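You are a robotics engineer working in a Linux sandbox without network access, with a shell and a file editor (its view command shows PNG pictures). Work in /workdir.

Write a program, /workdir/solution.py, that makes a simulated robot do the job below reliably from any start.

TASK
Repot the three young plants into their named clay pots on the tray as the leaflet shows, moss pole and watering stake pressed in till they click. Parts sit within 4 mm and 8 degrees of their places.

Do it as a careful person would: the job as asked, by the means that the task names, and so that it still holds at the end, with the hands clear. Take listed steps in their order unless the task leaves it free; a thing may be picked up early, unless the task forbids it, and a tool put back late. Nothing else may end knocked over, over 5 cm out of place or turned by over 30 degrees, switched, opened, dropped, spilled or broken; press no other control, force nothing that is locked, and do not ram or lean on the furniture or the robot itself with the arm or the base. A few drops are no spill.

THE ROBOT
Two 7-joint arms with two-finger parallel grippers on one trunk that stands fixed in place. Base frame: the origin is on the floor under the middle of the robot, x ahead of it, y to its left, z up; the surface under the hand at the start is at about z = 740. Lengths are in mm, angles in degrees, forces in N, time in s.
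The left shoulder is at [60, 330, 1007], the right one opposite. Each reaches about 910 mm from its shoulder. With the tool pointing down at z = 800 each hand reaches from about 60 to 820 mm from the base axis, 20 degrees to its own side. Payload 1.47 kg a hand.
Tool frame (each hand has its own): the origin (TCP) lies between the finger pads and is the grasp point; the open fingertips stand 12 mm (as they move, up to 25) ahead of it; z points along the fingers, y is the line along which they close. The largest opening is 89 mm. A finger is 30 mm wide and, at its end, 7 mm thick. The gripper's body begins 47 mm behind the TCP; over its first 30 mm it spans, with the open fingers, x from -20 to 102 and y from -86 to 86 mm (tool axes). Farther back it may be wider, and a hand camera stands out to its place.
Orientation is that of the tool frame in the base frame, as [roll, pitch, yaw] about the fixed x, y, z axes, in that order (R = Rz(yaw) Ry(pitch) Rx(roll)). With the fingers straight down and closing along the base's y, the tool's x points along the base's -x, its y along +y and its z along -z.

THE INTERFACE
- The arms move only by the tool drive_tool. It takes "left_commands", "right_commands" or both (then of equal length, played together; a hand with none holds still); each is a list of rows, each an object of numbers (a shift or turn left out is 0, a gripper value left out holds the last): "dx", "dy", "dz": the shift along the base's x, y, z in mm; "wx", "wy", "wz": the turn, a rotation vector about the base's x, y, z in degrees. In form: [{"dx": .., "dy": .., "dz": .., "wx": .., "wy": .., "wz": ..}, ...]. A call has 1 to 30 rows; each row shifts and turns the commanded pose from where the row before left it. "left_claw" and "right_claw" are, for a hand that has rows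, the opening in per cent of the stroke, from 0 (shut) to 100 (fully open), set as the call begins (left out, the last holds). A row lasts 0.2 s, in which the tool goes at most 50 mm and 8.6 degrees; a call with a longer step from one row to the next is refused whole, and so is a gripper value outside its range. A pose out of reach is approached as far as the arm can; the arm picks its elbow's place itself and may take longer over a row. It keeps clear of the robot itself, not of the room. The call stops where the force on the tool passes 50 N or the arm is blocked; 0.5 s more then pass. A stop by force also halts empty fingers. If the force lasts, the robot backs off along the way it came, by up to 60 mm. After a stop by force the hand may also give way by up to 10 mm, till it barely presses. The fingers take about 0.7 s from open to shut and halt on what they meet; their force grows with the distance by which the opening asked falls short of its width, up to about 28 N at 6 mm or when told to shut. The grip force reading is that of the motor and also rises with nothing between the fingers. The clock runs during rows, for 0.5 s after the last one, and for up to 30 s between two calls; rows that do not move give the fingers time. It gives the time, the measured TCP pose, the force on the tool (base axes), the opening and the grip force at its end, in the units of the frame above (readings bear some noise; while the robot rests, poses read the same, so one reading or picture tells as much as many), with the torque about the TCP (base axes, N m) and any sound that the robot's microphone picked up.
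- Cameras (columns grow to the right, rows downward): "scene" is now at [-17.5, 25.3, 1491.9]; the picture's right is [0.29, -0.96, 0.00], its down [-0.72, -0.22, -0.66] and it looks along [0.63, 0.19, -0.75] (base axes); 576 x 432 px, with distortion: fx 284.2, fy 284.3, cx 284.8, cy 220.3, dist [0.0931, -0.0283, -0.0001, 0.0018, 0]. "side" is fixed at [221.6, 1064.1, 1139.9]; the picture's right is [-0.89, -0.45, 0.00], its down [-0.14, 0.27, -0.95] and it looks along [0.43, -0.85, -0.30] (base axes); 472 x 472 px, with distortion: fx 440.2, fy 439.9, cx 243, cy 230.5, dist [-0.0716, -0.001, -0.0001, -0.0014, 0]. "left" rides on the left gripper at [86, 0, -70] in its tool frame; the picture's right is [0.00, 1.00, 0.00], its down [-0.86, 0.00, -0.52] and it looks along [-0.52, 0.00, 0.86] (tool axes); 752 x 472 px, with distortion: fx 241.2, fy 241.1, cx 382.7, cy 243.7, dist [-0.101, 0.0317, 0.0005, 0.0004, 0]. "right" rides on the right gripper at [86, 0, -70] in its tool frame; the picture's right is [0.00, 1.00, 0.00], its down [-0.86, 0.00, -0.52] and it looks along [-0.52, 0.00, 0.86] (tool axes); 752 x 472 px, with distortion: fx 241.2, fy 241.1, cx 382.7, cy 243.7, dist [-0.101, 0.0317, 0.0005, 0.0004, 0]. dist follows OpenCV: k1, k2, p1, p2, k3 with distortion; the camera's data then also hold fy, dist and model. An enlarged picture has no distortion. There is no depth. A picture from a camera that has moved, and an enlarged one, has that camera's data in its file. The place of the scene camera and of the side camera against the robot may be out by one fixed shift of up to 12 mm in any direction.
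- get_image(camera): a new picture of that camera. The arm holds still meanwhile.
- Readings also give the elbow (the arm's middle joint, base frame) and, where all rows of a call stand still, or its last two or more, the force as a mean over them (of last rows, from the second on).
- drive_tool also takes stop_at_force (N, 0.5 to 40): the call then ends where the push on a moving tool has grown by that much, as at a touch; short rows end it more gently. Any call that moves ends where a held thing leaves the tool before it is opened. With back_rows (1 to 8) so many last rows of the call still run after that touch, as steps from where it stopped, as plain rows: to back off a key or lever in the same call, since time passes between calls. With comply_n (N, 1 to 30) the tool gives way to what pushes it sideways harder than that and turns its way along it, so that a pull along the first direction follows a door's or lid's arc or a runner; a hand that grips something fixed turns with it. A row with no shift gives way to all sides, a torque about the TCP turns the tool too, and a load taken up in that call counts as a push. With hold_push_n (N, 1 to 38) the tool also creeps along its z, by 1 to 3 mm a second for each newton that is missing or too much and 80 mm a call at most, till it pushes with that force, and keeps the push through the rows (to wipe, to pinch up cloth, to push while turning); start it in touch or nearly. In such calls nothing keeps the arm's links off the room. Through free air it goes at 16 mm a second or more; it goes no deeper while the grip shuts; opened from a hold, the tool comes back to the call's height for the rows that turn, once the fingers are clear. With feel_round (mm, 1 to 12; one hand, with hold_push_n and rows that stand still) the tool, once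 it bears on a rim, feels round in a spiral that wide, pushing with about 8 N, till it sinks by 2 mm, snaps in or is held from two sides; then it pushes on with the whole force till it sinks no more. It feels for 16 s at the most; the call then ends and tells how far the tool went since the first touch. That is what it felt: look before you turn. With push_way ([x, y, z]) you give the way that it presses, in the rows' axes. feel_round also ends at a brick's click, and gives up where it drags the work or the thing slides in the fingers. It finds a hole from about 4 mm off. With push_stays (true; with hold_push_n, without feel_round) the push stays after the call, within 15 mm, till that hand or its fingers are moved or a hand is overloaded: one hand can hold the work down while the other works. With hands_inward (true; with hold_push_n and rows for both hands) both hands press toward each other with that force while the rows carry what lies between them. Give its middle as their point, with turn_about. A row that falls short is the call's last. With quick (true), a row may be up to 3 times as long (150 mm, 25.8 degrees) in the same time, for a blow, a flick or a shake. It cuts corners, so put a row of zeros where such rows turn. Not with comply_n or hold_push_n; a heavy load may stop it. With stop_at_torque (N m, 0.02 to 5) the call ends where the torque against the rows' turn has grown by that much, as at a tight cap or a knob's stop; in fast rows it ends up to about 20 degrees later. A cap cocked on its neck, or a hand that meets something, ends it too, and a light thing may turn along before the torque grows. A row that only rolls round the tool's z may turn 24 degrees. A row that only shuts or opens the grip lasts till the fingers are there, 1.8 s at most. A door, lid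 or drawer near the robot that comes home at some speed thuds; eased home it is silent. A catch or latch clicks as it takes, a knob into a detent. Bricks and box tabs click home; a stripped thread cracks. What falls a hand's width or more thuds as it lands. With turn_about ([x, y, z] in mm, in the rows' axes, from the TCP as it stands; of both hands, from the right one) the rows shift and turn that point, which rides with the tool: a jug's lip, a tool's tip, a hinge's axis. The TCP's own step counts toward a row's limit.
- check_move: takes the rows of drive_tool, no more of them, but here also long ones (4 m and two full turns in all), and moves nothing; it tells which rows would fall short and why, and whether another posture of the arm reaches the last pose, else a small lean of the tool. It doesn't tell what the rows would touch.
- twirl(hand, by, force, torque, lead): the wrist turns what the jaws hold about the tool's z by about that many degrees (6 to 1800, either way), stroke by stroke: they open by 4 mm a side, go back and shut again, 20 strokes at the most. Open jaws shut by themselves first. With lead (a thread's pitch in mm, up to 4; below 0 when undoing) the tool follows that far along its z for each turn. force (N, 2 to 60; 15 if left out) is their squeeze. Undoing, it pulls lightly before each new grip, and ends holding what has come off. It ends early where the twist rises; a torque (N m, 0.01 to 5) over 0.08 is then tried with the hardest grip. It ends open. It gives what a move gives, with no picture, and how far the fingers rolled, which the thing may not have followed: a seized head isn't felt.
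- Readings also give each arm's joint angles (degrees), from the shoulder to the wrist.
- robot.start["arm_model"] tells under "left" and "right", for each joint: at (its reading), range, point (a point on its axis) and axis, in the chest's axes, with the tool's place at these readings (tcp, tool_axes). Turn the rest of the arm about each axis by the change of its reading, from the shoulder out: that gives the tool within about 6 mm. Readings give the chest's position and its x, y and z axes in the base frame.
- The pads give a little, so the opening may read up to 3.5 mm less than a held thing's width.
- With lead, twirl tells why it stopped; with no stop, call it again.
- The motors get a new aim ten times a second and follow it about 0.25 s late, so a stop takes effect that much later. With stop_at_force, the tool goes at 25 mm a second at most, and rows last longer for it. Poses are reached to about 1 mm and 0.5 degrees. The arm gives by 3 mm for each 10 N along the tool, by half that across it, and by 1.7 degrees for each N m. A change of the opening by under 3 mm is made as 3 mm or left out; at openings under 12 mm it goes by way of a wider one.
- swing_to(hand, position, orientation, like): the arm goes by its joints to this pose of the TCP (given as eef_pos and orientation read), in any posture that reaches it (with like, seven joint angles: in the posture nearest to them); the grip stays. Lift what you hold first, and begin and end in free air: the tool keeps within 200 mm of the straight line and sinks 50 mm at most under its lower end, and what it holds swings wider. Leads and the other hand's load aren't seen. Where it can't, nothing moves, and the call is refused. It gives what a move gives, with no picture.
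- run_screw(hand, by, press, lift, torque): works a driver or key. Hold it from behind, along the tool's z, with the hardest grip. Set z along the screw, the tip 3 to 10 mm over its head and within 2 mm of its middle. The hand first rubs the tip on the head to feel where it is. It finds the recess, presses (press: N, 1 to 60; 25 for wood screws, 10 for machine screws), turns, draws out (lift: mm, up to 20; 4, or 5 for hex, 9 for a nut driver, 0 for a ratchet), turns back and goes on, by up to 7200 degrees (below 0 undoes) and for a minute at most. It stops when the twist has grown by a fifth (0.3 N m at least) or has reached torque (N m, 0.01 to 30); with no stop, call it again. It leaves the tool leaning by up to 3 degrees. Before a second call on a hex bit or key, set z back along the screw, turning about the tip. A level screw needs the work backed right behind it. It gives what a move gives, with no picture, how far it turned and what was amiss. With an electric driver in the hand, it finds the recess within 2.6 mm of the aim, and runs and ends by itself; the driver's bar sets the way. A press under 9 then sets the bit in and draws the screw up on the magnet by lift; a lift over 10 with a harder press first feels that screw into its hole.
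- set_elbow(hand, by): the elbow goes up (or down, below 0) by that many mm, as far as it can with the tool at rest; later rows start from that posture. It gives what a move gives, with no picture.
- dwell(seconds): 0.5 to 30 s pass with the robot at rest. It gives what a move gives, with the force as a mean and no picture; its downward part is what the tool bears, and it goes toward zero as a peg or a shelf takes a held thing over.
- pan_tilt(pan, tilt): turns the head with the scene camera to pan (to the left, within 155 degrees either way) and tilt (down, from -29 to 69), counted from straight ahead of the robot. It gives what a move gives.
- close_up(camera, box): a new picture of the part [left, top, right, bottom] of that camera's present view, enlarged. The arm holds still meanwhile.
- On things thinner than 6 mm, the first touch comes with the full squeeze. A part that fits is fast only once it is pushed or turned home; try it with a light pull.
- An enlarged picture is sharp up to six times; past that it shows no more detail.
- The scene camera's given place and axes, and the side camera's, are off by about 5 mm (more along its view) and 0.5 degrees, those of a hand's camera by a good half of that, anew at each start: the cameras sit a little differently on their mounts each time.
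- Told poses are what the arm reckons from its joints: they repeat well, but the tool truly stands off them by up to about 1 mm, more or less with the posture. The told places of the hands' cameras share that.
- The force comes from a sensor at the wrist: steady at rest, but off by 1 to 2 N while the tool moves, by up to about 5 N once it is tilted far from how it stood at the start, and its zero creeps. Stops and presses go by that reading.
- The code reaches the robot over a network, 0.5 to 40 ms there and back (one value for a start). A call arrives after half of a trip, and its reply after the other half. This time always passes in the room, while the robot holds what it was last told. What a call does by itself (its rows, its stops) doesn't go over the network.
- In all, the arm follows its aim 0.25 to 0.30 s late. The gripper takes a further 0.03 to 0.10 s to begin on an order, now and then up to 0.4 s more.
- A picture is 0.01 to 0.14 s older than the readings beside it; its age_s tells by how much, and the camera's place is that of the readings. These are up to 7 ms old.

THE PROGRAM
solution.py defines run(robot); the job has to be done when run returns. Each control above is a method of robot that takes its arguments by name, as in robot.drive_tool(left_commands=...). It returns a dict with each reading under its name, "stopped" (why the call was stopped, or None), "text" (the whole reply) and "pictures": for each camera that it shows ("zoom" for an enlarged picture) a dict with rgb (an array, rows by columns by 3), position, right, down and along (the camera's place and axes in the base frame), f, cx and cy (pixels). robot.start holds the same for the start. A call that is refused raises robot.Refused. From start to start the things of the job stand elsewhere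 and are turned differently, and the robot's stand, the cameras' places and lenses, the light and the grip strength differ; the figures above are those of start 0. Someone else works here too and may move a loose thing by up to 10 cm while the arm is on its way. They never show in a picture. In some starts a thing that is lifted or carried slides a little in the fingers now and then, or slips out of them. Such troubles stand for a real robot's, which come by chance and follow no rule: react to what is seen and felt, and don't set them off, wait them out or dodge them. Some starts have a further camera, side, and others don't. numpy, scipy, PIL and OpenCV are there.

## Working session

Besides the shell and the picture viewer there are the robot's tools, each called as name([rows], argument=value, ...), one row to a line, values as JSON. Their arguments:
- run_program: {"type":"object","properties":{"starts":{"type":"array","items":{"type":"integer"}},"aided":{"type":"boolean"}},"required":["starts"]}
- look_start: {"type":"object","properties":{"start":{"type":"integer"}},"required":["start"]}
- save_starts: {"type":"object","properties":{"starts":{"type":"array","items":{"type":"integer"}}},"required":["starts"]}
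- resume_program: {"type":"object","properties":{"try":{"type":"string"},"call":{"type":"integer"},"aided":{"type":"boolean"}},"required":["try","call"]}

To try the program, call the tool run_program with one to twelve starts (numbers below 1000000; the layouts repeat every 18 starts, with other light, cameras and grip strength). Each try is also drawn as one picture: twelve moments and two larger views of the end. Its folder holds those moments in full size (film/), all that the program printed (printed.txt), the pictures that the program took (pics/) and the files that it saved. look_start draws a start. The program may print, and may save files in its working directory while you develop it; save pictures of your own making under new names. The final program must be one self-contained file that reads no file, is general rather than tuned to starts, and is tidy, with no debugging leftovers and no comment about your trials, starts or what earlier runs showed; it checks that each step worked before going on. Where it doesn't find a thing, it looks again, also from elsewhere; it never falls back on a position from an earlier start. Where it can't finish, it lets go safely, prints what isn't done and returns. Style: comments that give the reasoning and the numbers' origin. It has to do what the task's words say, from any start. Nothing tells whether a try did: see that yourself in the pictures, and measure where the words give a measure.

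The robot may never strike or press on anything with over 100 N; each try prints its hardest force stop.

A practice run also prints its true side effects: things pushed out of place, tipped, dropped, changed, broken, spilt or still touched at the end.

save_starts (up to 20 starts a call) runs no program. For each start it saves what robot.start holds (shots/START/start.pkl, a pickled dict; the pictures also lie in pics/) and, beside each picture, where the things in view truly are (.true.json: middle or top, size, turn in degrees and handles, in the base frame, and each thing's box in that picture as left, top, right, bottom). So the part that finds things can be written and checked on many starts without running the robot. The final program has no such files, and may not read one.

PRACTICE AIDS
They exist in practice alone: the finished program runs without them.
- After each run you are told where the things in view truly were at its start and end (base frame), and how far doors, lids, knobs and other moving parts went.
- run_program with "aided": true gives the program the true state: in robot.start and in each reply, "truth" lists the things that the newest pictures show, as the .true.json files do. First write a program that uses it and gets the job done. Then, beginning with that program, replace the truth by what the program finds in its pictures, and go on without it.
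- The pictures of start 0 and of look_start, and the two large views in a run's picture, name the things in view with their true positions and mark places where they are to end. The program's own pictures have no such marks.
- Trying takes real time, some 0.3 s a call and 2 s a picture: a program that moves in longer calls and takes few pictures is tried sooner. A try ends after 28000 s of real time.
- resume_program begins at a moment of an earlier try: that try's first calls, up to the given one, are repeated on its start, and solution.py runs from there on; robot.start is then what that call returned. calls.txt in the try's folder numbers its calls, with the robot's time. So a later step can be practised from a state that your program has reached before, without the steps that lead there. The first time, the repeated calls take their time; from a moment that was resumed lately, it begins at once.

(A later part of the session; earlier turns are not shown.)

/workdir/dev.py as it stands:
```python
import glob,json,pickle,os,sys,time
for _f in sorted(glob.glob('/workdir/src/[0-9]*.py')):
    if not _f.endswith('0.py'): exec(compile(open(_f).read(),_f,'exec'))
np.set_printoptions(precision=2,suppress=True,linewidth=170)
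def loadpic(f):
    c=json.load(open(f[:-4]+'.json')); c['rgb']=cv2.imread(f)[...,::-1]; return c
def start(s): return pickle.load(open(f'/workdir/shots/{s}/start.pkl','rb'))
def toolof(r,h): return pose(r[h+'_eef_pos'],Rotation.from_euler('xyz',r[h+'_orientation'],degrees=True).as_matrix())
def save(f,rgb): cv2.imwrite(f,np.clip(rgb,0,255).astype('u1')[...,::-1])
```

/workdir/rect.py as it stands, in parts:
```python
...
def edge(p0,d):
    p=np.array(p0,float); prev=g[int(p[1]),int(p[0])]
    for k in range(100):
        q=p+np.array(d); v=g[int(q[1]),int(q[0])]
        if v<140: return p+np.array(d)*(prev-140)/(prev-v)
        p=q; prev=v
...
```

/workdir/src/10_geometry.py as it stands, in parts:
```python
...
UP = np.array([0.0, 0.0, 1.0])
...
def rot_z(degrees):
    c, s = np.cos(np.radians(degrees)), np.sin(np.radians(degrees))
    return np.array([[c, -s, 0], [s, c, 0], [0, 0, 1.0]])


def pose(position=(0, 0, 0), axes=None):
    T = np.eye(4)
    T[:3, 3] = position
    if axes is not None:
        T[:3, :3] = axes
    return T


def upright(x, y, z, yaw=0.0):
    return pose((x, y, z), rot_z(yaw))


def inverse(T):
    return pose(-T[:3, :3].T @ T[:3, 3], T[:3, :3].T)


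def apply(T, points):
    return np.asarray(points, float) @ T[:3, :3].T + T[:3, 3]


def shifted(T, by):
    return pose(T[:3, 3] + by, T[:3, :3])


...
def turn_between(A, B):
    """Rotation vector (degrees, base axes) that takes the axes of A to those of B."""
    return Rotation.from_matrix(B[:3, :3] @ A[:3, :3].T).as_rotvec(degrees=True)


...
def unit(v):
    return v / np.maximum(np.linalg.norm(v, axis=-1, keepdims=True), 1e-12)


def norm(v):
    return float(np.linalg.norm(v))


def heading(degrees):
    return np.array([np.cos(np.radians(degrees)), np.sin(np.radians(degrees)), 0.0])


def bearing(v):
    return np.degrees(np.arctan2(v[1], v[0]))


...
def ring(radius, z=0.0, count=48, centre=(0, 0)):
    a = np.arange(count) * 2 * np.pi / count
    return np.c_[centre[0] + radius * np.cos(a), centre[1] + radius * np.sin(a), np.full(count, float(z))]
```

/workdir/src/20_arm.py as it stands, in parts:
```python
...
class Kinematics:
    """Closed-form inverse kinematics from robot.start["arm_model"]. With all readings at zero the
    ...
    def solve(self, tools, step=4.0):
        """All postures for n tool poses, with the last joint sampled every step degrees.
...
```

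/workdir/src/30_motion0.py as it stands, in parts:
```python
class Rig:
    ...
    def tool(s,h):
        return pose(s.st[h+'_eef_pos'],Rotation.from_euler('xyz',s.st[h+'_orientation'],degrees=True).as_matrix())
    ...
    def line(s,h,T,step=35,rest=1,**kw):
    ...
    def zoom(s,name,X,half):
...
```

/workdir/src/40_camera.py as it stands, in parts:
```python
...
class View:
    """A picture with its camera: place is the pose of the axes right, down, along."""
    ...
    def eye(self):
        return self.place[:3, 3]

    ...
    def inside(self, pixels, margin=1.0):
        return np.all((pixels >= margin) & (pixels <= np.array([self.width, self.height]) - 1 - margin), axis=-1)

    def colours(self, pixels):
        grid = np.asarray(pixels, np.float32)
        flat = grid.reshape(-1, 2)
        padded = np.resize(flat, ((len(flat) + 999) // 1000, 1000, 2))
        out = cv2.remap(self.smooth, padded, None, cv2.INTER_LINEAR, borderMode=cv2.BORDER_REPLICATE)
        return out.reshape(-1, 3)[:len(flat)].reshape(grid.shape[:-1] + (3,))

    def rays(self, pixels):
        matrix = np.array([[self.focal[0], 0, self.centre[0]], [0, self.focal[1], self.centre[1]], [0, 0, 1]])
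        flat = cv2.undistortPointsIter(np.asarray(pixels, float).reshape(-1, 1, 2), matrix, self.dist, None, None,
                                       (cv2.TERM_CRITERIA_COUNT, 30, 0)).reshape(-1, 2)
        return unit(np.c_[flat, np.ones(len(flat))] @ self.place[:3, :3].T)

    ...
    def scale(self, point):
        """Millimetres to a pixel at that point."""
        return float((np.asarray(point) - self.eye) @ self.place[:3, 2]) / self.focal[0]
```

View /workdir/a.png

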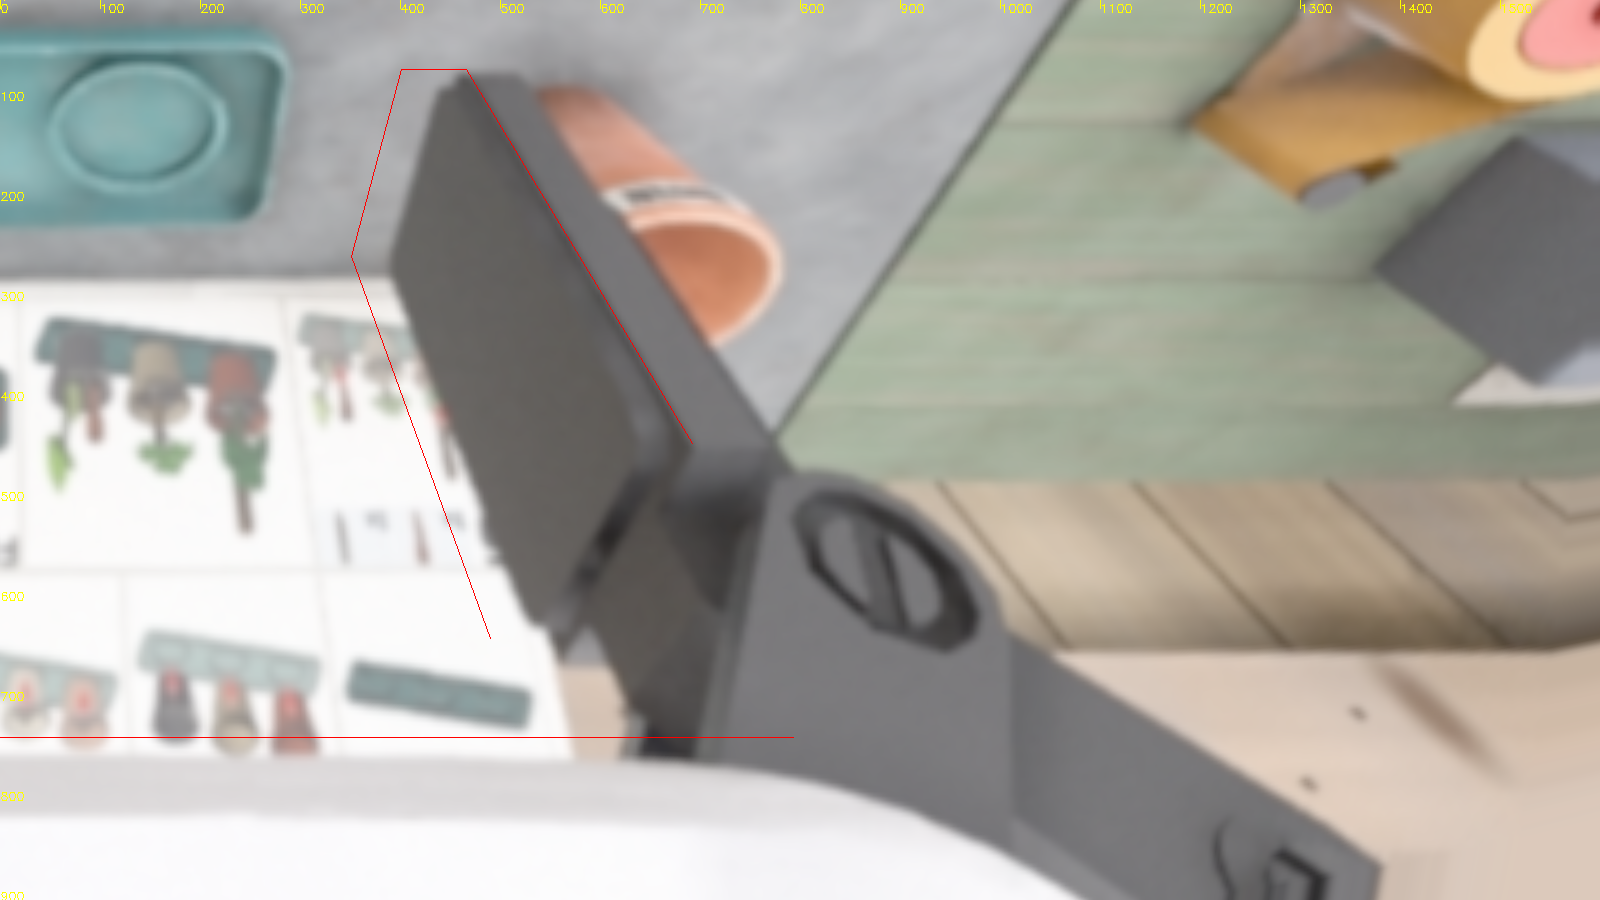

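```bash
cd /workdir; cat > src/45_fit.py <<'E'


# ---------------------------------------------------------------- fitting known outlines to pictures
# An outline is an array of rows: point, direction of the edge, direction across it, and a sign:
# +1 if the picture gets lighter that way, -1 if darker, 0 if any change of colour will do.

def circle_outline(radius, z, sign=0, count=60, centre=(0, 0)):
    points = ring(radius, z, count, centre)
    outward = ring(1.0, 0.0, count)
    return np.c_[points, np.cross(UP, outward), outward, np.full(count, sign)]


def line_outline(start, end, across, sign=0, count=12):
    start, end = np.array(start, float), np.array(end, float)
    return np.c_[np.linspace(start, end, count), np.tile(np.r_[unit(end - start), across, sign], (count, 1))]


def flank_outline(eye, foot, top, sign=0, count=12, centre=(0, 0)):
    """The two sides of an upright cone, (radius, z) at its foot and top, as seen from eye."""
    (r0, z0), (r1, z1) = foot, top
    offset = np.array([eye[0] - centre[0], eye[1] - centre[1]])
    cosine = (r0 + (r1 - r0) * (eye[2] - z0) / (z1 - z0)) / max(norm(offset), 1e-6)
    if abs(cosine) > 0.97:
        return np.zeros((0, 10))
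    middle = np.array([centre[0], centre[1], 0.0])
    sides = [heading(bearing(offset) + way * np.degrees(np.arccos(cosine))) for way in (1, -1)]
    return np.vstack([line_outline(middle + r0 * d + z0 * UP, middle + r1 * d + z1 * UP, d, sign, count) for d in sides])


def edge_profiles(view, T, outline, reach):
    """For each point of the outline: its pixel, the normal there, and the edge strength at each step along it."""
    points = apply(T, outline[:, :3])
    pixels = view.pixels(points)
    tangent = unit(view.pixels(points + 0.3 * outline[:, 3:6] @ T[:3, :3].T) - pixels)
    normal = tangent[:, ::-1] * (1, -1)
    across = view.pixels(points + 0.3 * outline[:, 6:9] @ T[:3, :3].T) - pixels
    normal *= np.where(np.sum(normal * across, 1) < 0, -1, 1)[:, None]
    steps = np.arange(-reach - 1.0, reach + 1.1)
    along = pixels[:, None] + steps[None, :, None] * normal[:, None]
    colour = sum(view.colours(along + k * tangent[:, None]) for k in (-1.5, 0, 1.5)) / 3
    # Contrast relative to the brightness, so that dim and bright pictures count alike.
    change = (colour[:, 2:] - colour[:, :-2]) / (colour[:, 1:-1].mean(-1, keepdims=True) + 40)
    sign = outline[:, 9:]
    strength = np.where(sign == 0, np.linalg.norm(change, axis=-1) / np.sqrt(3), sign * change.mean(-1))
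    seen = view.inside(pixels, 2) & ~view.hidden(points)
    return pixels, normal, strength * seen[:, None], seen


def find_edges(view, T, outline, reach):
    """The nearest clear edge to each point of the outline: (pixel, normal, found, in view)."""
    pixels, normal, strength, seen = edge_profiles(view, T, outline, reach)
    steps = np.arange(-reach, reach + 1.0)
    inner = strength[:, 1:-1]
    peak = (inner >= strength[:, :-2]) & (inner > strength[:, 2:]) & (inner > 0.022)
    merit = np.where(peak, np.sqrt(np.clip(inner, 0, 0.25)) * np.exp(-0.5 * (steps[1:-1] / reach) ** 2 * 2), 0)
    best = merit.argmax(1) + 1
    a, b, c = (strength[np.arange(len(best)), best + k] for k in (-1, 0, 1))
    offset = steps[best] + np.clip(0.5 * (a - c) / np.minimum(a - 2 * b + c, -1e-9), -0.5, 0.5)
    return pixels + offset[:, None] * normal, normal, merit.max(1) > 0, seen


def nudged(T, change, pivot):
    """T shifted by change[:3] and turned by change[3:] (degrees, base axes) about its own point pivot."""
    turn = Rotation.from_rotvec(np.radians(change[3:])).as_matrix()
    about = apply(T, pivot)
    return pose(about + change[:3] + turn @ (T[:3, 3] - about), turn @ T[:3, :3])


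def fit_outline(views, T, outline_for, spread, reaches, pivot=(0, 0, 0)):
    """Moves T till the outline lies on the pictures' edges. outline_for(eye) gives the outline for a camera at
    that place in the thing's frame; spread is how far each of the six freedoms may be off (mm, degrees);
    reaches are the search widths in mm, round by round. Gives the pose and the share of the outline in view
    that met an edge."""
    spread = np.maximum(np.array(spread, float), 1e-3)
    change, share = np.zeros(6), 0.0
    for reach in reaches:
        now = nudged(T, change, pivot)
        matches, in_view = [], 0
        for view in views:
            outline = outline_for(apply(inverse(now), view.eye))
            size = view.scale(apply(now, pivot))
            if len(outline) == 0 or size <= 0:
                continue
            width = int(np.clip(np.ceil(reach / size), 3, 70))
            target, normal, found, seen = find_edges(view, now, outline, width)
            in_view += seen.sum()
            if found.any():
                matches.append((view, outline[found, :3], target[found], normal[found], max(size, 0.3), size))
        if sum(len(match[1]) for match in matches) < 12:
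            return now, 0.0

        def misses(trial):
            at = nudged(T, trial, pivot)
            return np.concatenate([np.sum((view.pixels(apply(at, points)) - target) * normal, 1) * size / grain
                                   for view, points, target, normal, grain, size in matches])

        for softness in (reach / 0.8, reach / 1.6, reach / 3.2):
            miss = misses(change)
            slope = np.stack([(misses(change + 0.02 * step) - miss) / 0.02 for step in np.eye(6)], 1)
            weight = 0.25 / (1 + (miss / max(softness, 1.0)) ** 2) ** 2
            change = change - np.linalg.solve(slope.T @ (slope * weight[:, None]) + np.diag(spread ** -2.0),
                                              slope.T @ (weight * miss) + change / spread ** 2)
        share = float(np.sum(np.abs(misses(change)) < 1.6)) / max(in_view, 1)
    return nudged(T, change, pivot), share


def slide_outline(view, T, outline, span, step, level=True):
    """Tries T at every shift within span (in the level plane, else across the view) and keeps the one whose
    outline has the most edge under it: a start for fit_outline that is free of nearby false edges."""
    ticks = np.arange(-span, span + step / 2, step)
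    axes = np.eye(3)[:2] if level else view.place[:3, :2].T
    shifts = np.stack(np.meshgrid(ticks, ticks), -1).reshape(-1, 2) @ axes
    _, normal, _, _ = edge_profiles(view, T, outline, 1)
    points = apply(T, outline[:, :3])
    pixels = view.pixels(points[None] + shifts[:, None])
    gap = max(1.2, 0.6 * step / view.scale(points.mean(0)))
    outer, inner = view.colours(pixels + gap * normal), view.colours(pixels - gap * normal)
    change = (outer - inner) / ((outer + inner).mean(-1, keepdims=True) / 2 + 40)
    sign = outline[:, 9]
    strength = np.where(sign == 0, np.linalg.norm(change, axis=-1) / np.sqrt(3), sign * change.mean(-1))
    merit = (np.clip(strength, -0.1, 0.2) * view.inside(pixels, 2))[:, ~view.hidden(points)].sum(1)
    return shifted(T, shifts[merit.argmax()])


def draw_outline(view, T, outline, image=None, colour=(255, 0, 255)):
    image = view.rgb.copy() if image is None else image
    points = apply(T, outline[:, :3])
    for (u, v), h in zip(view.pixels(points), view.hidden(points)):
        if abs(u) < 5000 and abs(v) < 5000:
            cv2.circle(image, (int(u * 16), int(v * 16)), 16, (0, 0, 255) if h else colour, -1, cv2.LINE_AA, 4)
    return image
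E
cat >> src/40_camera.py <<'E'

    def hidden(self, points):
        return np.zeros(len(points), bool)
E
cat > calfit.py <<'E'
from dev import *
NOM=pose((86.3,0,-70.3),Rotation.from_rotvec([-24.41,-24.41,87.58],degrees=True).as_matrix())
def back(u,v,axis,val):
    d=NOM[:3,:3]@[u/1000,v/1000+.1,1]; o=NOM[:3,3]+[0,-3.6,0]+[1,0,0]; return o+d*(val-o[axis])/d[axis]
seg=[[(-10,44.4,12),(10,44.4,12),(0,-1,1),1,12],[(-15,44.4,6),(-15,44.4,-22),(-1,-1,0),1,20],[(15,51.4,7),(15,51.4,-2),(1,1,0),1,8],[(15,51.4,-4),(15,51.4,-24),(1,1,0),1,16],
     [(13,47.5,11.3),(13,50,11.3),(0,0,1),1,5],[back(1060,660,0,6),back(1350,845,0,6),(0,1,1),1,20],[(24,2,-48),(24,30,-48),(0,0,1),-1,14]]
for s in seg: s[0]=np.array(s[0],float); s[1]=np.array(s[1],float)
print(seg[5])
def outline(seg):
    o=np.vstack([line_outline(*s) for s in seg]); m=o*[1,-1,1,1,-1,1,1,-1,1,1]; return np.vstack([o,m])
views=[]
for s in range(18):
    for h in('left','right'):
        v=View(start(s)['pictures'][h]); v.place=NOM.copy(); views.append(v)
Ts=[]
for v in views:
    T=slide_outline(v,np.eye(4),outline(seg[:5]),7,0.7,level=False); Ts.append(T)
ids=np.concatenate([np.full(s[4],k) for k,s in enumerate(seg)]*2); mir=np.r_[np.ones(len(ids)//2),-np.ones(len(ids)//2)]
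frac=np.concatenate([np.linspace(0,1,s[4]) for s in seg]*2)
E0=np.array([[s[0],s[1]] for s in seg]); E=E0.copy(); C=np.array([np.r_[T[:3,3],0,0,0] for T in Ts]); piv=NOM[:3,3]
for it,w in enumerate((10,8,6,5,4,3,3)):
    for k,s in enumerate(seg): s[0],s[1]=E[k]
    o=outline(seg); obs=[find_edges(v,nudged(np.eye(4),c,piv),o,w) for v,c in zip(views,C)]
    def res(x):
        Ee=x[:E.size].reshape(E.shape); Cc=x[E.size:].reshape(-1,6)
        P=Ee[ids,0]*(1-frac[:,None])+Ee[ids,1]*frac[:,None]; P[:,1]*=mir
        r=[(np.sum((v.pixels(apply(nudged(np.eye(4),c,piv),P))-t)*n,1)*f) for v,c,(t,n,f,_) in zip(views,Cc,obs)]
        r=np.concatenate(r); sc=max(w/6,.4); r=r/np.sqrt(1+(r/sc)**2)/.4
        sg=np.full(E.shape,1.5); sg[0,:,1]=.05; sg[1,:,1]=.05; sg[5:]=3
        return np.r_[r,((Ee-E0)/sg).ravel(),(Cc/[2,2,2,.3,.3,.3]).ravel()]
    from scipy.sparse import lil_matrix
    n=len(o); x0=np.r_[E.ravel(),C.ravel()]; S=lil_matrix((n*36+len(x0),len(x0)),dtype=int); S[:n*36,:E.size]=1
    for i in range(36): S[i*n:(i+1)*n,E.size+6*i:E.size+6*i+6]=1
    for i in range(len(x0)): S[n*36+i,i]=1
    x=x0
    from scipy.optimize._numdiff import approx_derivative
    for k in range(5):
        J=approx_derivative(res,x,'2-point',abs_step=1e-4,sparsity=S).toarray(); x=x-np.linalg.solve(J.T@J,J.T@res(x))
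    E=x[:E.size].reshape(E.shape); C=x[E.size:].reshape(-1,6)
    r=res(x)[:n*36].reshape(36,n); print(w,np.array([np.median(np.abs(r[:,ids==k]))*.4 for k in range(len(seg))]),np.mean([o_[2].mean() for o_ in obs]))
print(E.reshape(-1,6)); print(C.mean(0),C.std(0)); print(C[:8])
pickle.dump((E,C,seg),open('cal.pkl','wb'))
save('a.png',np.vstack([cv2.resize(draw_outline(views[i],nudged(np.eye(4),C[i],piv),outline(seg))[260:,60:700],None,fx=2,fy=2) for i in (0,9)]))
E
python3 calfit.py
```

```text
[array([  6.  ,  70.19, -38.09]), array([  6.  ,  79.16, -47.8 ]), (0, 1, 1), 1, 20]
10 [0.55 0.3  0.52 0.43 0.47 0.93 0.2 ] 0.9273391812865497
8 [0.34 0.21 0.42 0.21 0.26 1.02 0.22] 0.9114035087719299
6 [0.26 0.19 0.26 0.21 0.15 0.   0.06] 0.7548245614035086
5 [0.22 0.14 0.19 0.2  0.14 0.51 0.13] 0.8491228070175437
4 [0.15 0.13 0.17 0.21 0.12 0.   0.08] 0.7112573099415205
3 [0.12 0.11 0.13 0.15 0.09 0.   0.06] 0.659795321637427
3 [0.13 0.11 0.12 0.15 0.08 0.   0.06] 0.7051169590643275
[[ -9.88  44.4   11.73  10.19  44.4   11.85]
 [-14.31  44.39   6.05 -14.34  44.4  -21.82]
 [ 17.54  49.89   6.34  16.64  50.57  -2.5 ]
 [ 11.07  55.73  -3.33  10.04  56.4  -23.61]
 [ 13.9   47.56  12.52  13.95  50.03  12.48]
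 [  7.48  73.71 -36.2    7.5   80.56 -47.73]
 [ 38.23   2.47 -51.78  36.95  36.93 -51.54]]
[ 0.34 -0.17  0.09  0.05  0.01  0.01] [2.84 1.52 1.21 0.21 0.56 0.27]
[[-1.6  -2.89 -1.18 -0.01  0.36  0.1 ]
 [ 1.5   0.36 -0.48 -0.11 -0.47 -0.14]
 [ 5.05  0.06  1.45 -0.2   0.06  0.12]
 [-1.14  0.93  0.28  0.2  -0.89  0.05]
 [ 2.35  2.51  1.84  0.1   0.02 -0.49]
 [ 5.41 -0.99  0.77  0.33 -0.08 -0.17]
 [ 3.82  0.94 -0.35  0.01 -0.16 -0.13]
 [ 0.15 -3.68 -0.15 -0.09 -0.02  0.44]]
```

```bash
cd /workdir; python3 - <<'E'
s=open('calfit.py').read()
s=s.replace("[(24,2,-48),(24,30,-48),(0,0,1),-1,14]","[(25,2,-48.5),(25,30,-48.5),(0,0,1),-1,14]")
s=s.replace("[(15,51.4,7),(15,51.4,-2),(1,1,0),1,8],[(15,51.4,-4),(15,51.4,-24),(1,1,0),1,16]","[(15,51.4,7),(15,51.4,0),(1,1,0),1,8],[(15,52.4,-6),(15,52.4,-24),(1,1,0),1,14]")
s=s.replace("T=slide_outline(v,np.eye(4),outline(seg[:5]),7,0.7,level=False); Ts.append(T)","T=slide_outline(v,np.eye(4),outline(seg[:5]),7,0.7,level=False); T,_=fit_outline([v],T,lambda e:outline(seg[:5]),[2,2,2,.01,.01,.01],(2,1.5)); Ts.append(T)")
s=s.replace("sg[5:]=3","sg[5:]=3; sg[5:,:,0]=.02; sg[1:4,:,0]=.3; sg[6,:,1]=.02; sg[0,:,2]=.1")
s=s.replace("for it,w in enumerate((10,8,6,5,4,3,3)):","for it,w in enumerate((6,6,5,5,4,3,3,3)):")
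s=s.replace("obs=[find_edges(v,nudged(np.eye(4),c,piv),o,w) for v,c in zip(views,C)]","""obs=[find_edges(v,nudged(np.eye(4),c,piv),o,w) for v,c in zip(views,C)]
    if it<3:
        ob2=[find_edges(v,nudged(np.eye(4),c,piv),o,16) for v,c in zip(views,C)]
        for a,b in zip(obs,ob2):
            for j in range(3): a[j][ids>=5]=b[j][ids>=5]""")
s=s.replace("sc=max(w/6,.4)","sc=np.tile(np.where((ids>=5)&(it<3),5/(it+1),max(w/8,.4)),36)")
open('calfit.py','w').write(s)
E
python3 calfit.py
```

```text
[array([  6.  ,  70.19, -38.09]), array([  6.  ,  79.16, -47.8 ]), (0, 1, 1), 1, 20]
6 [0.69 0.2  0.18 0.36 0.6  0.81 0.45] 0.925179211469534
6 [0.68 0.21 0.2  0.36 0.52 0.   0.42] 0.7644862604540024
5 [0.39 0.17 0.16 0.2  0.56 0.41 0.33] 0.8388590203106332
5 [0.35 0.14 0.12 0.17 0.41 0.   0.09] 0.7220728793309438
4 [0.16 0.13 0.1  0.16 0.19 0.   0.08] 0.6813022700119474
3 [0.09 0.11 0.08 0.15 0.1  0.   0.06] 0.6532258064516129
3 [0.08 0.1  0.08 0.14 0.05 0.   0.06] 0.6784647550776582
3 [0.09 0.1  0.09 0.15 0.07 0.   0.06] 0.688321385902031
[[ -9.99  44.41  11.99  10.01  44.4   12.  ]
 [-14.53  44.42   6.   -14.55  44.42 -21.97]
 [ 15.1   51.52   7.    15.18  51.52   0.04]
 [ 14.65  52.99  -5.94  14.66  52.96 -23.99]
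 [ 13.56  47.59  11.1   13.28  49.98  11.48]
 [  6.    76.91 -45.55   6.    78.82 -44.74]
 [ 25.     2.   -47.47  25.    30.   -47.71]]
[ 0.76 -0.4  -0.03  0.02  0.02  0.  ] [2.37 1.53 1.67 0.16 0.22 0.16]
[[-0.74 -2.48 -0.45  0.1  -0.18  0.22]
 [ 0.92  0.35 -0.15 -0.17  0.17 -0.1 ]
 [ 4.18 -0.33  3.35  0.04  0.13  0.02]
 [-2.04  0.44 -1.82  0.04  0.12 -0.1 ]
 [ 2.75  2.45 -4.18 -0.24 -0.19 -0.34]
 [ 1.6  -3.79  0.31 -0.01 -0.14 -0.02]
 [ 3.21  0.79  0.33 -0.1   0.49 -0.15]
 [-0.5  -4.33  1.04  0.12 -0.08  0.23]]
```

View /workdir/a.png

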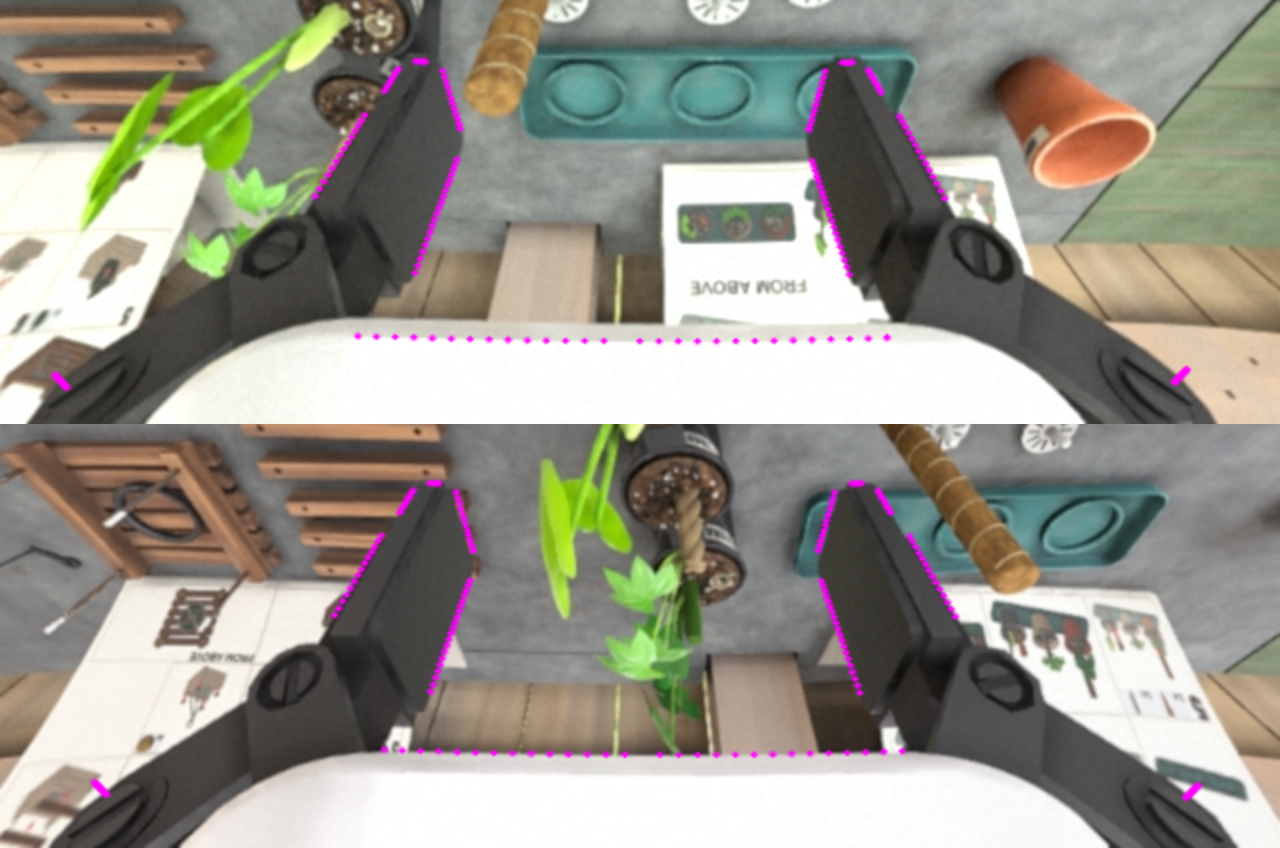

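```bash
cd /workdir; python3 - <<'E'
s=open('calfit.py').read()
s=s.replace(",[(25,2,-48.5),(25,30,-48.5),(0,0,1),-1,14]","")
s=s.replace("sg[6,:,1]=.02;","sg[5,:,2]=.02; sg[4,:,1]=.02; sg[0,:,0]=.02; sg[1:4,:,2]=.02;")
s=s.replace("back(1060,660,0,6),back(1350,845,0,6),(0,1,1),1,20","(6,70.2,-38),(6,78.5,-47),(0,1,1),1,24")
open('calfit.py','w').write(s)
E
python3 calfit.py | tail -20
cat > ba.py <<'E'
from dev import *
NOM=pose((86.3,0,-70.3),Rotation.from_rotvec([-24.41,-24.41,87.58],degrees=True).as_matrix())
def ba(views,tools):
    sift=cv2.SIFT_create(3000,contrastThreshold=.02); F=[]
    for v in views:
        k,d=sift.detectAndCompute(cv2.cvtColor(v.rgb,cv2.COLOR_RGB2GRAY),None); p=np.array([a.pt for a in k])-.25
        r=v.rays(p)@v.place[:3,:3]; ok=r[:,1]/r[:,2]<0.12; F.append((r[ok],d[ok]))
    obs=[]
    for i in range(len(views)):
        for j in range(i):
            if norm(tools[i][:3,3]-tools[j][:3,3])<20: continue
            for a,b in cv2.BFMatcher().knnMatch(F[i][1],F[j][1],k=2):
                if a.distance<.75*b.distance: obs.append(np.r_[i,j,F[i][0][a.queryIdx],F[j][0][a.trainIdx]])
    obs=np.array(obs); I=obs[:,0].astype(int); J=obs[:,1].astype(int); tools=np.array(tools)
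    def res(x):
        C=tools@inverse(nudged(np.eye(4),x,NOM[:3,3]))@NOM
        a=np.einsum('nij,nj->ni',C[I,:3,:3],obs[:,2:5]); b=np.einsum('nij,nj->ni',C[J,:3,:3],obs[:,5:8]); t=unit(C[I,:3,3]-C[J,:3,3])
        return np.sum(np.cross(a,b)*t,1)/np.sqrt(np.sum(np.cross(a,t)**2+np.cross(b,t)**2,1))*1000
    x=np.zeros(6)
    for sc in (10,4,2): 
        k=np.abs(res(x))<4*sc; x=least_squares(lambda x:res(x)[k],x,loss='cauchy',f_scale=sc/2).x
    return x,k.sum(),np.median(np.abs(res(x)[k]))
if __name__=='__main__':
    import re
    txt=open('runs/007_start0/printed.txt').read()
    rows=[(m[1],pose(eval(m[2]),Rotation.from_euler('xyz',eval(m[3]),degrees=True).as_matrix())) for m in re.findall(r'(swing|claw|line) (\w+) [\d.]+ (\[.*?\]) (\[.*?\])',txt)]
    for h,lo,hi in (('left',58,80),('right',25,55)):
        vs=[View(loadpic(f)) for f in sorted(glob.glob('runs/007_start0/pics/*zoom.png')) if lo<=int(f[-12:-9])<=hi]
        print(h,ba(vs,[v.told@inverse(NOM) for v in vs]))
        print(h,ba(vs,[min((T for _,T in rows),key=lambda T:norm((T@NOM)[:3,3]-v.eye)) for v in vs]))
E
python3 ba.py
```

```text
5 [0.13 0.14 0.15 0.19 0.16 0.17] 0.9108099062918339
4 [0.09 0.13 0.13 0.18 0.14 0.12] 0.8781793842034805
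3 [0.06 0.12 0.09 0.16 0.09 0.09] 0.8341700133868808
3 [0.07 0.12 0.09 0.16 0.09 0.08] 0.8355087014725568
3 [0.06 0.12 0.1  0.16 0.09 0.08] 0.8353413654618473
[[-10.    44.43  11.92  10.    44.41  11.97]
 [-14.71  44.42   6.   -14.68  44.41 -22.  ]
 [ 15.19  51.36   7.    15.24  51.37   0.  ]
 [ 14.57  52.98  -6.    14.58  52.87 -24.  ]
 [ 13.85  47.5   12.49  13.79  50.    12.57]
 [  6.    71.14 -38.     6.    79.83 -47.  ]]
[ 0.63 -0.18 -1.03 -0.02 -0.02  0.07] [2.43 1.8  1.84 0.4  0.19 0.31]
[[-0.78 -2.56 -0.42  0.02 -0.15  0.27]
 [ 0.93  0.35 -1.93 -0.08  0.27 -0.16]
 [ 5.24  0.26 -4.79 -0.28 -0.04  0.3 ]
 [-1.85  0.56 -1.62  0.08  0.07 -0.07]
 [-1.84  5.96  0.54 -1.02 -0.45  0.52]
 [ 1.71 -3.11 -2.18 -0.21 -0.14  0.42]
 [ 3.71  1.04 -1.11  0.01  0.2  -0.08]
 [-0.14 -5.04 -1.82  1.01 -0.14 -0.56]]
left (array([-5.92, -3.05,  7.54, -0.08, -0.11, -0.1 ]), np.int64(2111), np.float64(0.5094910885826649))
left (array([-3.41, -3.26,  5.78, -0.11, -0.16, -0.06]), np.int64(2116), np.float64(0.5390980078219858))
right (array([-4.5 , -1.32,  3.88, -0.07, -0.09, -0.17]), np.int64(1183), np.float64(1.2603941880398886))
right (array([  4.73,  -1.54, -11.2 ,  -0.02,   0.2 ,  -0.09]), np.int64(1175), np.float64(1.4712786026259415))
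```

```bash
cd /workdir; cat > carve.py <<'E'
from dev import *
NOM=pose((86.3,0,-70.3),Rotation.from_rotvec([-24.41,-24.41,87.58],degrees=True).as_matrix())
C={'left':[-0.78,-2.56,-0.42,0.02,-0.15,0.27],'right':[0.93,0.35,-1.93,-0.08,0.27,-0.16]}
PK=upright(681,-102,748,-15.2)
def views_():
    out=[]
    fs=[f for f in sorted(glob.glob('runs/007_start0/pics/*zoom.png')) if int(f[-12:-9])>=25]
    for k,f in enumerate(fs):
        h='right' if int(f[-12:-9])<56 else 'left'
        v=View(loadpic(f)); v.tool=v.told@inverse(NOM); v.place=v.tool@inverse(nudged(np.eye(4),np.array(C[h]),NOM[:3,3]))@NOM; v.k=k; out.append(v)
    return out
def green(v):
    c=v.smooth; return (c[...,1]-np.maximum(c[...,0]*.985,c[...,2])>2)&(c[...,1]-c[...,2]>0.16*c[...,1]+3)
def gripmask(v):
    m=np.zeros((v.height,v.width),'u1')
    for b in ((-15,15,5,14,-17,25),(-9,9,5,21,-17,15),(-15,15,5,27,-48,-14),(-8,8,5,58,-60,-27),(-25,26,-51,51,-60,-47)):
        for s in (1,-1):
            P=np.array([[x,s*y,z] for x in b[:2] for y in b[2:4] for z in b[4:]]); cv2.fillConvexPoly(m,cv2.convexHull(v.pixels(apply(v.tool,P)).astype('i4')),1)
    return cv2.dilate(m,np.ones((9,9)))>0
if __name__=='__main__':
    V=views_(); res={}
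    for name,cx in (('ear',-114.3),('money',0),('monstera',114.3)):
        T=PK@pose((cx,0,0)); g=np.mgrid[-60:60.1:1.25,-66:30:1.25,66:255:1.25]; P=np.moveaxis(g,0,-1); W=apply(T,P.reshape(-1,3))
        n=np.zeros(len(W)); bad=np.zeros(len(W))
        for k in range(0,len(V),3):
            sn=np.zeros(len(W),bool); ok=np.zeros(len(W),bool)
            for v in V[k:k+3]:
                px=v.pixels(W); ins=v.inside(px); u=np.clip(px.round().astype(int),0,[v.width-1,v.height-1])
                gm=cv2.dilate(green(v).astype('u1'),np.ones((5,5)))>0
                s=ins&~gripmask(v)[u[:,1],u[:,0]]; sn|=s; ok|=s&gm[u[:,1],u[:,0]]
            n+=sn; bad+=sn&~ok
        occ=((n>=6)&(bad<=0)).reshape(P.shape[:3]); res[name]=P[occ]; print(name,occ.sum(),P[occ].min(0),P[occ].max(0))
    pickle.dump(res,open('carved.pkl','wb'))
    import matplotlib; matplotlib.use('Agg'); import matplotlib.pyplot as plt
E
python3 carve.py; cat > showc.py <<'E'
from dev import *
res=pickle.load(open('carved.pkl','rb')); S=3.4
def panel(P,a,b,c,ra,rb,sg=1):
    im=np.full((int((rb[1]-rb[0])*S),int((ra[1]-ra[0])*S),3),255,'u1')
    for g in range(-300,300,10):
        col=(200,200,200) if g%50 else (90,90,90); x=int((g-ra[0])*S); y=int((rb[1]-g)*S)
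        cv2.line(im,(x,0),(x,9999),col); cv2.line(im,(0,y),(9999,y),col)
        if g%20==0: cv2.putText(im,str(g),(x+1,10),0,.35,(0,0,0)); cv2.putText(im,str(g),(0,y-1),0,.35,(0,0,0))
    P=P[np.argsort(sg*P[:,c])]; t=((P[:,c]-P[:,c].min())/np.ptp(P[:,c])*255).astype('u1'); cols=cv2.applyColorMap(t[:,None],cv2.COLORMAP_JET)[:,0]
    for p,cl in zip(P,cols): cv2.circle(im,(int((p[a]-ra[0])*S),int((rb[1]-p[b])*S)),2,cl.tolist(),-1)
    return im
cols=[]
for n,P in res.items():
    top=np.hstack([panel(P,0,2,1,(-58,58),(60,255)),panel(P,1,2,0,(-66,14),(60,255),-1)]); bot=panel(P,0,1,2,(-58,138),(-66,24))
    w=min(top.shape[1],bot.shape[1]); cols.append(np.vstack([top[:,:w],bot[:,:w]]))
save('a.png',np.hstack(cols))
E
python3 showc.py
```

```text
ear 46946 [-41.25 -66.    68.5 ] [ 38.75   9.   246.  ]
money 15746 [-43.75 -59.75 133.5 ] [ 48.75   1.5  216.  ]
monstera 47653 [-46.25 -53.5   67.25] [ 40.     5.25 222.25]Traceback (most recent call last):
  File "/workdir/carve.py", line 34, in <module>
    import matplotlib; matplotlib.use('Agg'); import matplotlib.pyplot as plt
    ^^^^^^^^^^^^^^^^^
ModuleNotFoundError: No module named 'matplotlib'
```

View /workdir/a.png

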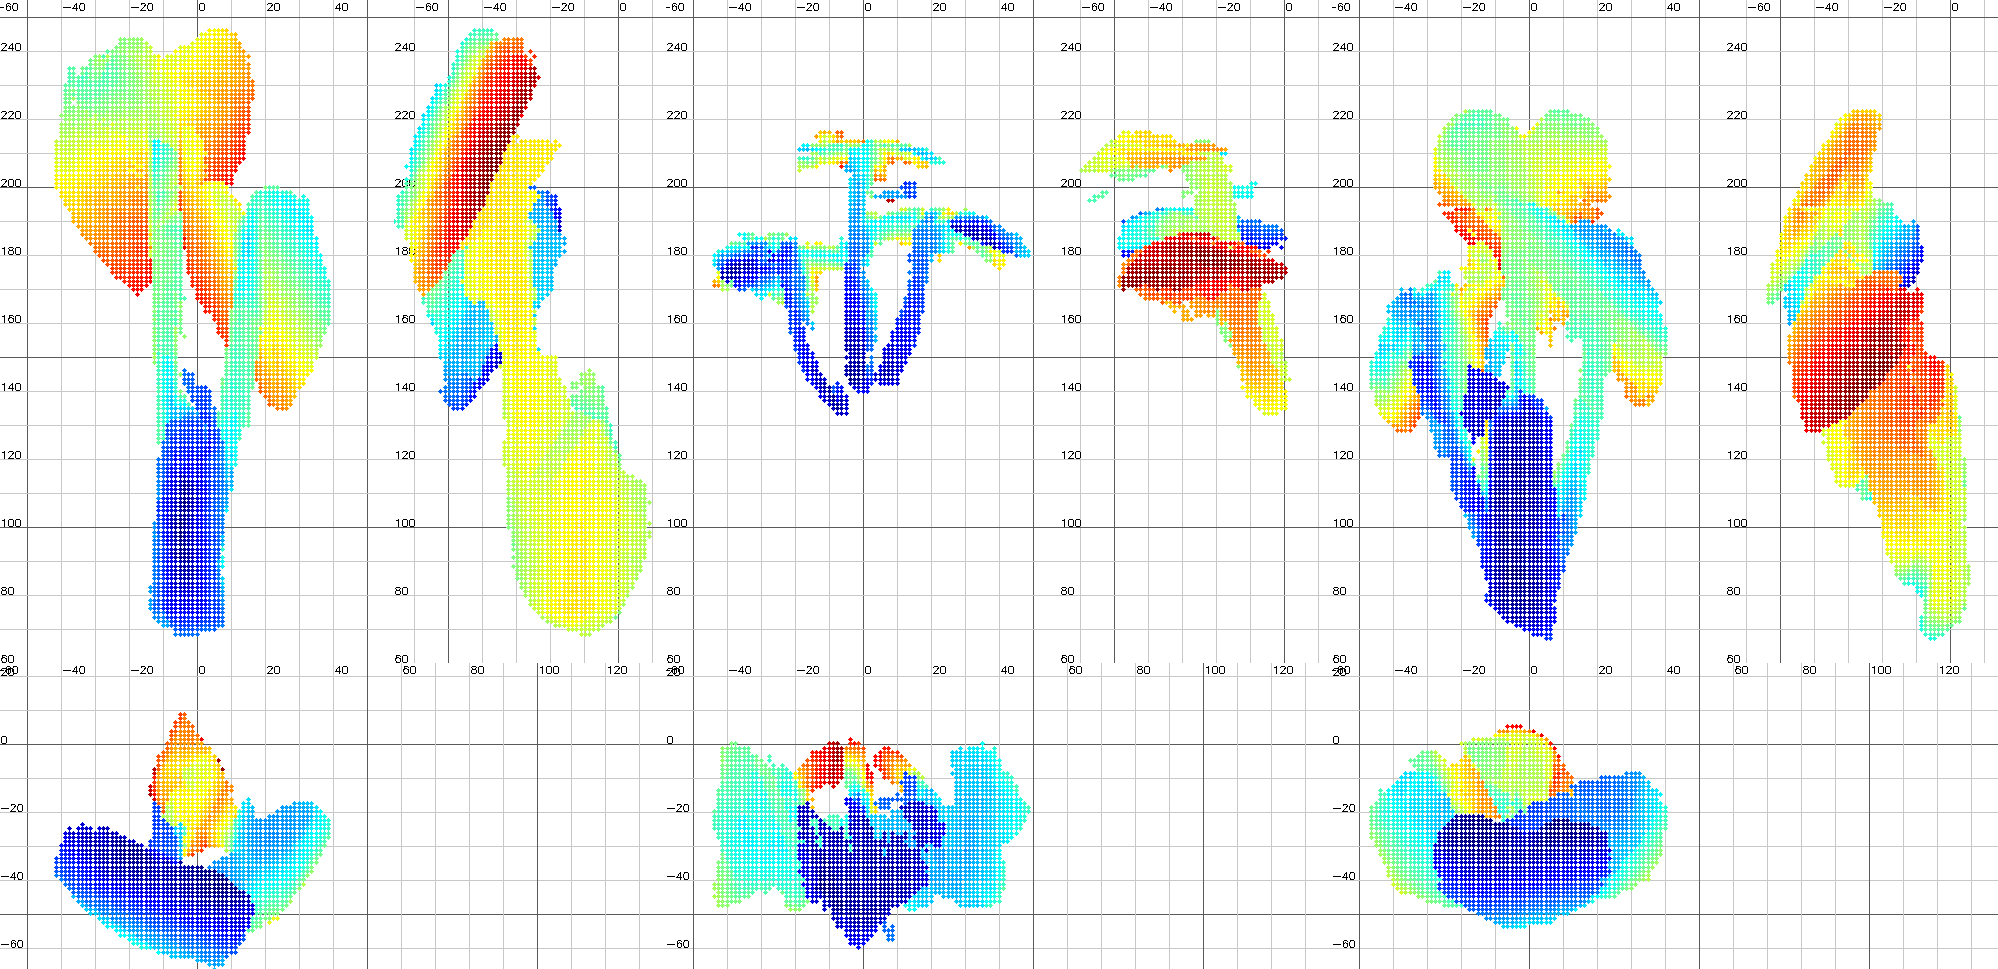

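```bash
cd /workdir; cat >> src/20_arm.py <<'E'

    def chain(self, q):
        """Tool pose, and a point on each joint's axis and its direction, for the joint angles q."""
        turn, axes = np.eye(3), []
        for k, angle in enumerate(np.radians(q) * self.sign):
            c, s = np.cos(angle), np.sin(angle)
            axes.append(turn[:, 1 if k % 2 else 2])
            turn = turn @ (np.array([[c, 0, s], [0, 1, 0], [-s, 0, c]]) if k % 2 else
                           np.array([[c, -s, 0], [s, c, 0], [0, 0, 1]]))
            if k == 2:
                elbow = self.shoulder + turn @ self.upper
            elif k == 3:
                wrist = elbow + turn @ self.fore
            elif k == 5:
                tcp = wrist + turn @ self.hand
        points = np.array([self.shoulder] * 3 + [elbow, wrist, wrist, tcp])
        return pose(tcp, turn @ self.flange), points, np.array(axes)

    def follow(self, q, tools):
        """Leads the arm from the angles q through closely spaced poses by least joint motion, keeping off the
        stops, as the robot does. Gives angles, elbows, wrists and forearm axes, or None if it can't follow."""
        q, trail = np.array(q, float), []
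        for target in tools:
            before = q
            for _ in range(8):
                T, points, axes = self.chain(q)
                skew = target[:3, :3] @ T[:3, :3].T
                error = np.r_[(target[:3, 3] - T[:3, 3]) / 300, (skew - skew.T)[(2, 0, 1), (1, 2, 0)] / 2]
                if norm(error) < 0.002:
                    break
                lever = (T[:3, 3] - points) / 300
                swept = axes[:, (1, 2, 0)] * lever[:, (2, 0, 1)] - axes[:, (2, 0, 1)] * lever[:, (1, 2, 0)]
                slope = np.c_[swept, axes].T * self.sign
                solver = slope.T @ np.linalg.inv(slope @ slope.T + 1e-4 * np.eye(6))
                away = 0.15 * (np.maximum(self.limits[:, 0] + 20 - q, 0) - np.maximum(q + 20 - self.limits[:, 1], 0))
                q = q + np.degrees(solver @ error) + away - solver @ (slope @ away)
            else:
                return None
            if np.abs(q - before).max() > 30 or np.any(q < self.limits[:, 0] - 1) or np.any(q > self.limits[:, 1] + 1):
                return None
            trail.append((q, points[3], points[4], axes[4]))
        return [np.array(part) for part in zip(*trail)]


# ---------------------------------------------------------------- the hand's shape

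def tip_reach(opening):
    """How far the fingertips stand ahead of the TCP: the linkage swings them from 24.5 (shut) to 12 (open)."""
    return 24.5 - 12.5 * (max(opening - 12.0, 0.0) / 76.8) ** 2


def hand_balls(opening):
    """The gripper as balls (x, y, z, radius) in the tool frame, measured on pictures of it."""
    half, tip = opening / 2, tip_reach(opening)

    def block(xs, ys, zs, radius):
        return [(x, y, z, radius) for x in xs for y in ys for z in zs]

    def rod(start, end, radius, count):
        return [(*point, radius) for point in np.linspace(start, end, count)]

    share = np.clip((opening - 10) / 79, 0, 1)
    knuckle, corner = (half + 12, tip - 47), (51.5 + 28.5 * share ** 0.8, -45.5 - 25.5 * share)
    bend = (half + 27, tip - 63)
    side = (block(np.linspace(-11.5, 11.5, 5), [half + 3.5], tip - np.linspace(3.5, 38, 7), 3.5)
            + block((-4, 4), [half + 10], tip - np.linspace(14, 38, 5), 4)
            + [ball for x in (-7, 7) for ball in rod((x, *knuckle), (x, 10 + 0.55 * half, -50), 8, 4)]
            + rod((0, *knuckle), (0, *bend), 7.5, 3) + rod((0, *bend), (0, *corner), 7, 4)
            + rod((0, *corner), (0, 48, corner[1] - 14), 7, 4)
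            + block((-14, 15), (0, 14, 28, 41), [-57], 10) + block([0], (0, 14, 27), [-73], 26)
            + block((-16, 17), [39], (-75, -95, -115), 13) + block([0], (0, 21), [-103], 32)
            + block([0], (0, 14), [-135], 38) + block((-47, -38), [8], (-95, -113), 13)
            + block((83, 99), [7], (-78, -90), 12) + rod((40, 0, -124), (80, 0, -96), 8, 5)
            + rod((0, 0, -165), (0, 0, -250), 42, 4) + [(0, 46, -171, 12)])
    side = np.array(side)
    return np.vstack([side, side[side[:, 1] > 0] * (1, -1, 1, 1)])


def arm_balls(tools, elbows, wrists, forearms):
    """Wrist and forearm as balls [n, m, 4]. The forearm leaves the wrist along its axis, then bends to the elbow."""
    neck = tools[:, :3, 3] - 235 * tools[:, :3, 2]
    bend = wrists - 150 * forearms
    parts = [(a + share * (b - a), radius) for a, b, radius, shares in
             ((neck, wrists, 52, (0.5, 1)), (wrists, bend, 55, (0.33, 0.67, 1)), (bend, elbows, 62, (0.25, 0.5, 0.75, 1)))
             for share in shares]
    return np.stack([np.c_[centre, np.full(len(centre), radius)] for centre, radius in parts], 1)
E
cat > t3.py <<'E'
from dev import *
d=start(0); K=Kinematics(d['arm_model']['left'],np.array(d['chest position']))
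def lin(A,B,n):
    w=turn_between(A,B); return [pose(A[:3,3]+s*(B[:3,3]-A[:3,3]),Rotation.from_rotvec(s*w,degrees=True).as_matrix()@A[:3,:3]) for s in np.arange(1,n+1)/n]
def test(q0,q1):
    A=K.chain(q0)[0];B=K.chain(q1)[0]; t=time.time(); r=K.follow(q0,lin(A,B,15)); print(np.array(q1),None if r is None else r[0][-1].round(1),round(time.time()-t,3))
test([25.2, -18.9, -30.3, 121.1, -10.0, 75.7, -162.5],[11.7, -17.0, -18.9, 121.4, -6.0, 75.0, -75.6])
test([25.6, -17.4, -8.0, 129.1, -2.5, 68.0, -71.2],[25.3, -3.9, -8.6, 144.6, -0.8, 39.2, -72.8])
test([31.6, -19.1, -25.9, 112.2, -8.2, 85.1, -172.2],[126.4, -25.6, -114.1, 93.1, -32.3, 53.1, -160.9])
test([40.0, -13.3, -13.6, 118.0, -3.2, 74.9, -152.4],[31.6, -19.1, -25.9, 112.2, -8.2, 85.1, -172.2])
test([40.0, -13.3, -13.6, 118.0, -3.2, 74.9, -152.4],[25.6, -17.4, -8.0, 129.1, -2.5, 68.0, -71.2])
print(len(hand_balls(30)))
# plant offsets in the pack frame
A={}
for s in range(18):
    th={t['name']:t for f in glob.glob(f'shots/{s}/pics/*.true.json') for t in json.load(open(f))['things']}
    if 'nursery pack' not in th: continue
    a,b=np.array(th['young elephant ear']['centre']),np.array(th['young monstera']['centre'])
    P=pose(th['nursery pack']['centre'],rot_z(bearing(b-a)))
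    for n in ('young elephant ear','young money tree','young monstera'): A.setdefault(n,[]).append(np.r_[apply(inverse(P),th[n]['centre']),th[n]['yaw']-bearing(b-a)])
for n in A: print(n,np.mean(A[n],0),np.std(A[n],0))
E
python3 t3.py
```

```text
[ 11.7 -17.  -18.9 121.4  -6.   75.  -75.6] [ 12.4 -17.1 -19.5 121.4  -6.2  75.  -75.4] 0.003
[ 25.3  -3.9  -8.6 144.6  -0.8  39.2 -72.8] [ 25.8  -3.9  -9.1 144.6  -0.9  39.2 -72.7] 0.003
[ 126.4  -25.6 -114.1   93.1  -32.3   53.1 -160.9] None 0.001
[  31.6  -19.1  -25.9  112.2   -8.2   85.1 -172.2] [  34.3  -19.6  -28.   112.2   -9.    85.2 -171.4] 0.003
[ 25.6 -17.4  -8.  129.1  -2.5  68.  -71.2] [ 26.3 -17.4  -8.6 129.1  -2.7  68.  -71. ] 0.003
192
young elephant ear [-115.1    -8.81   95.     -0.01] [0.42 0.24 0.   0.27]
young money tree [  0.09 -10.06  79.    -0.01] [0.45 0.21 0.   0.27]
young monstera [114.7   -8.81  84.    -0.01] [0.48 0.24 0.   0.27]
```

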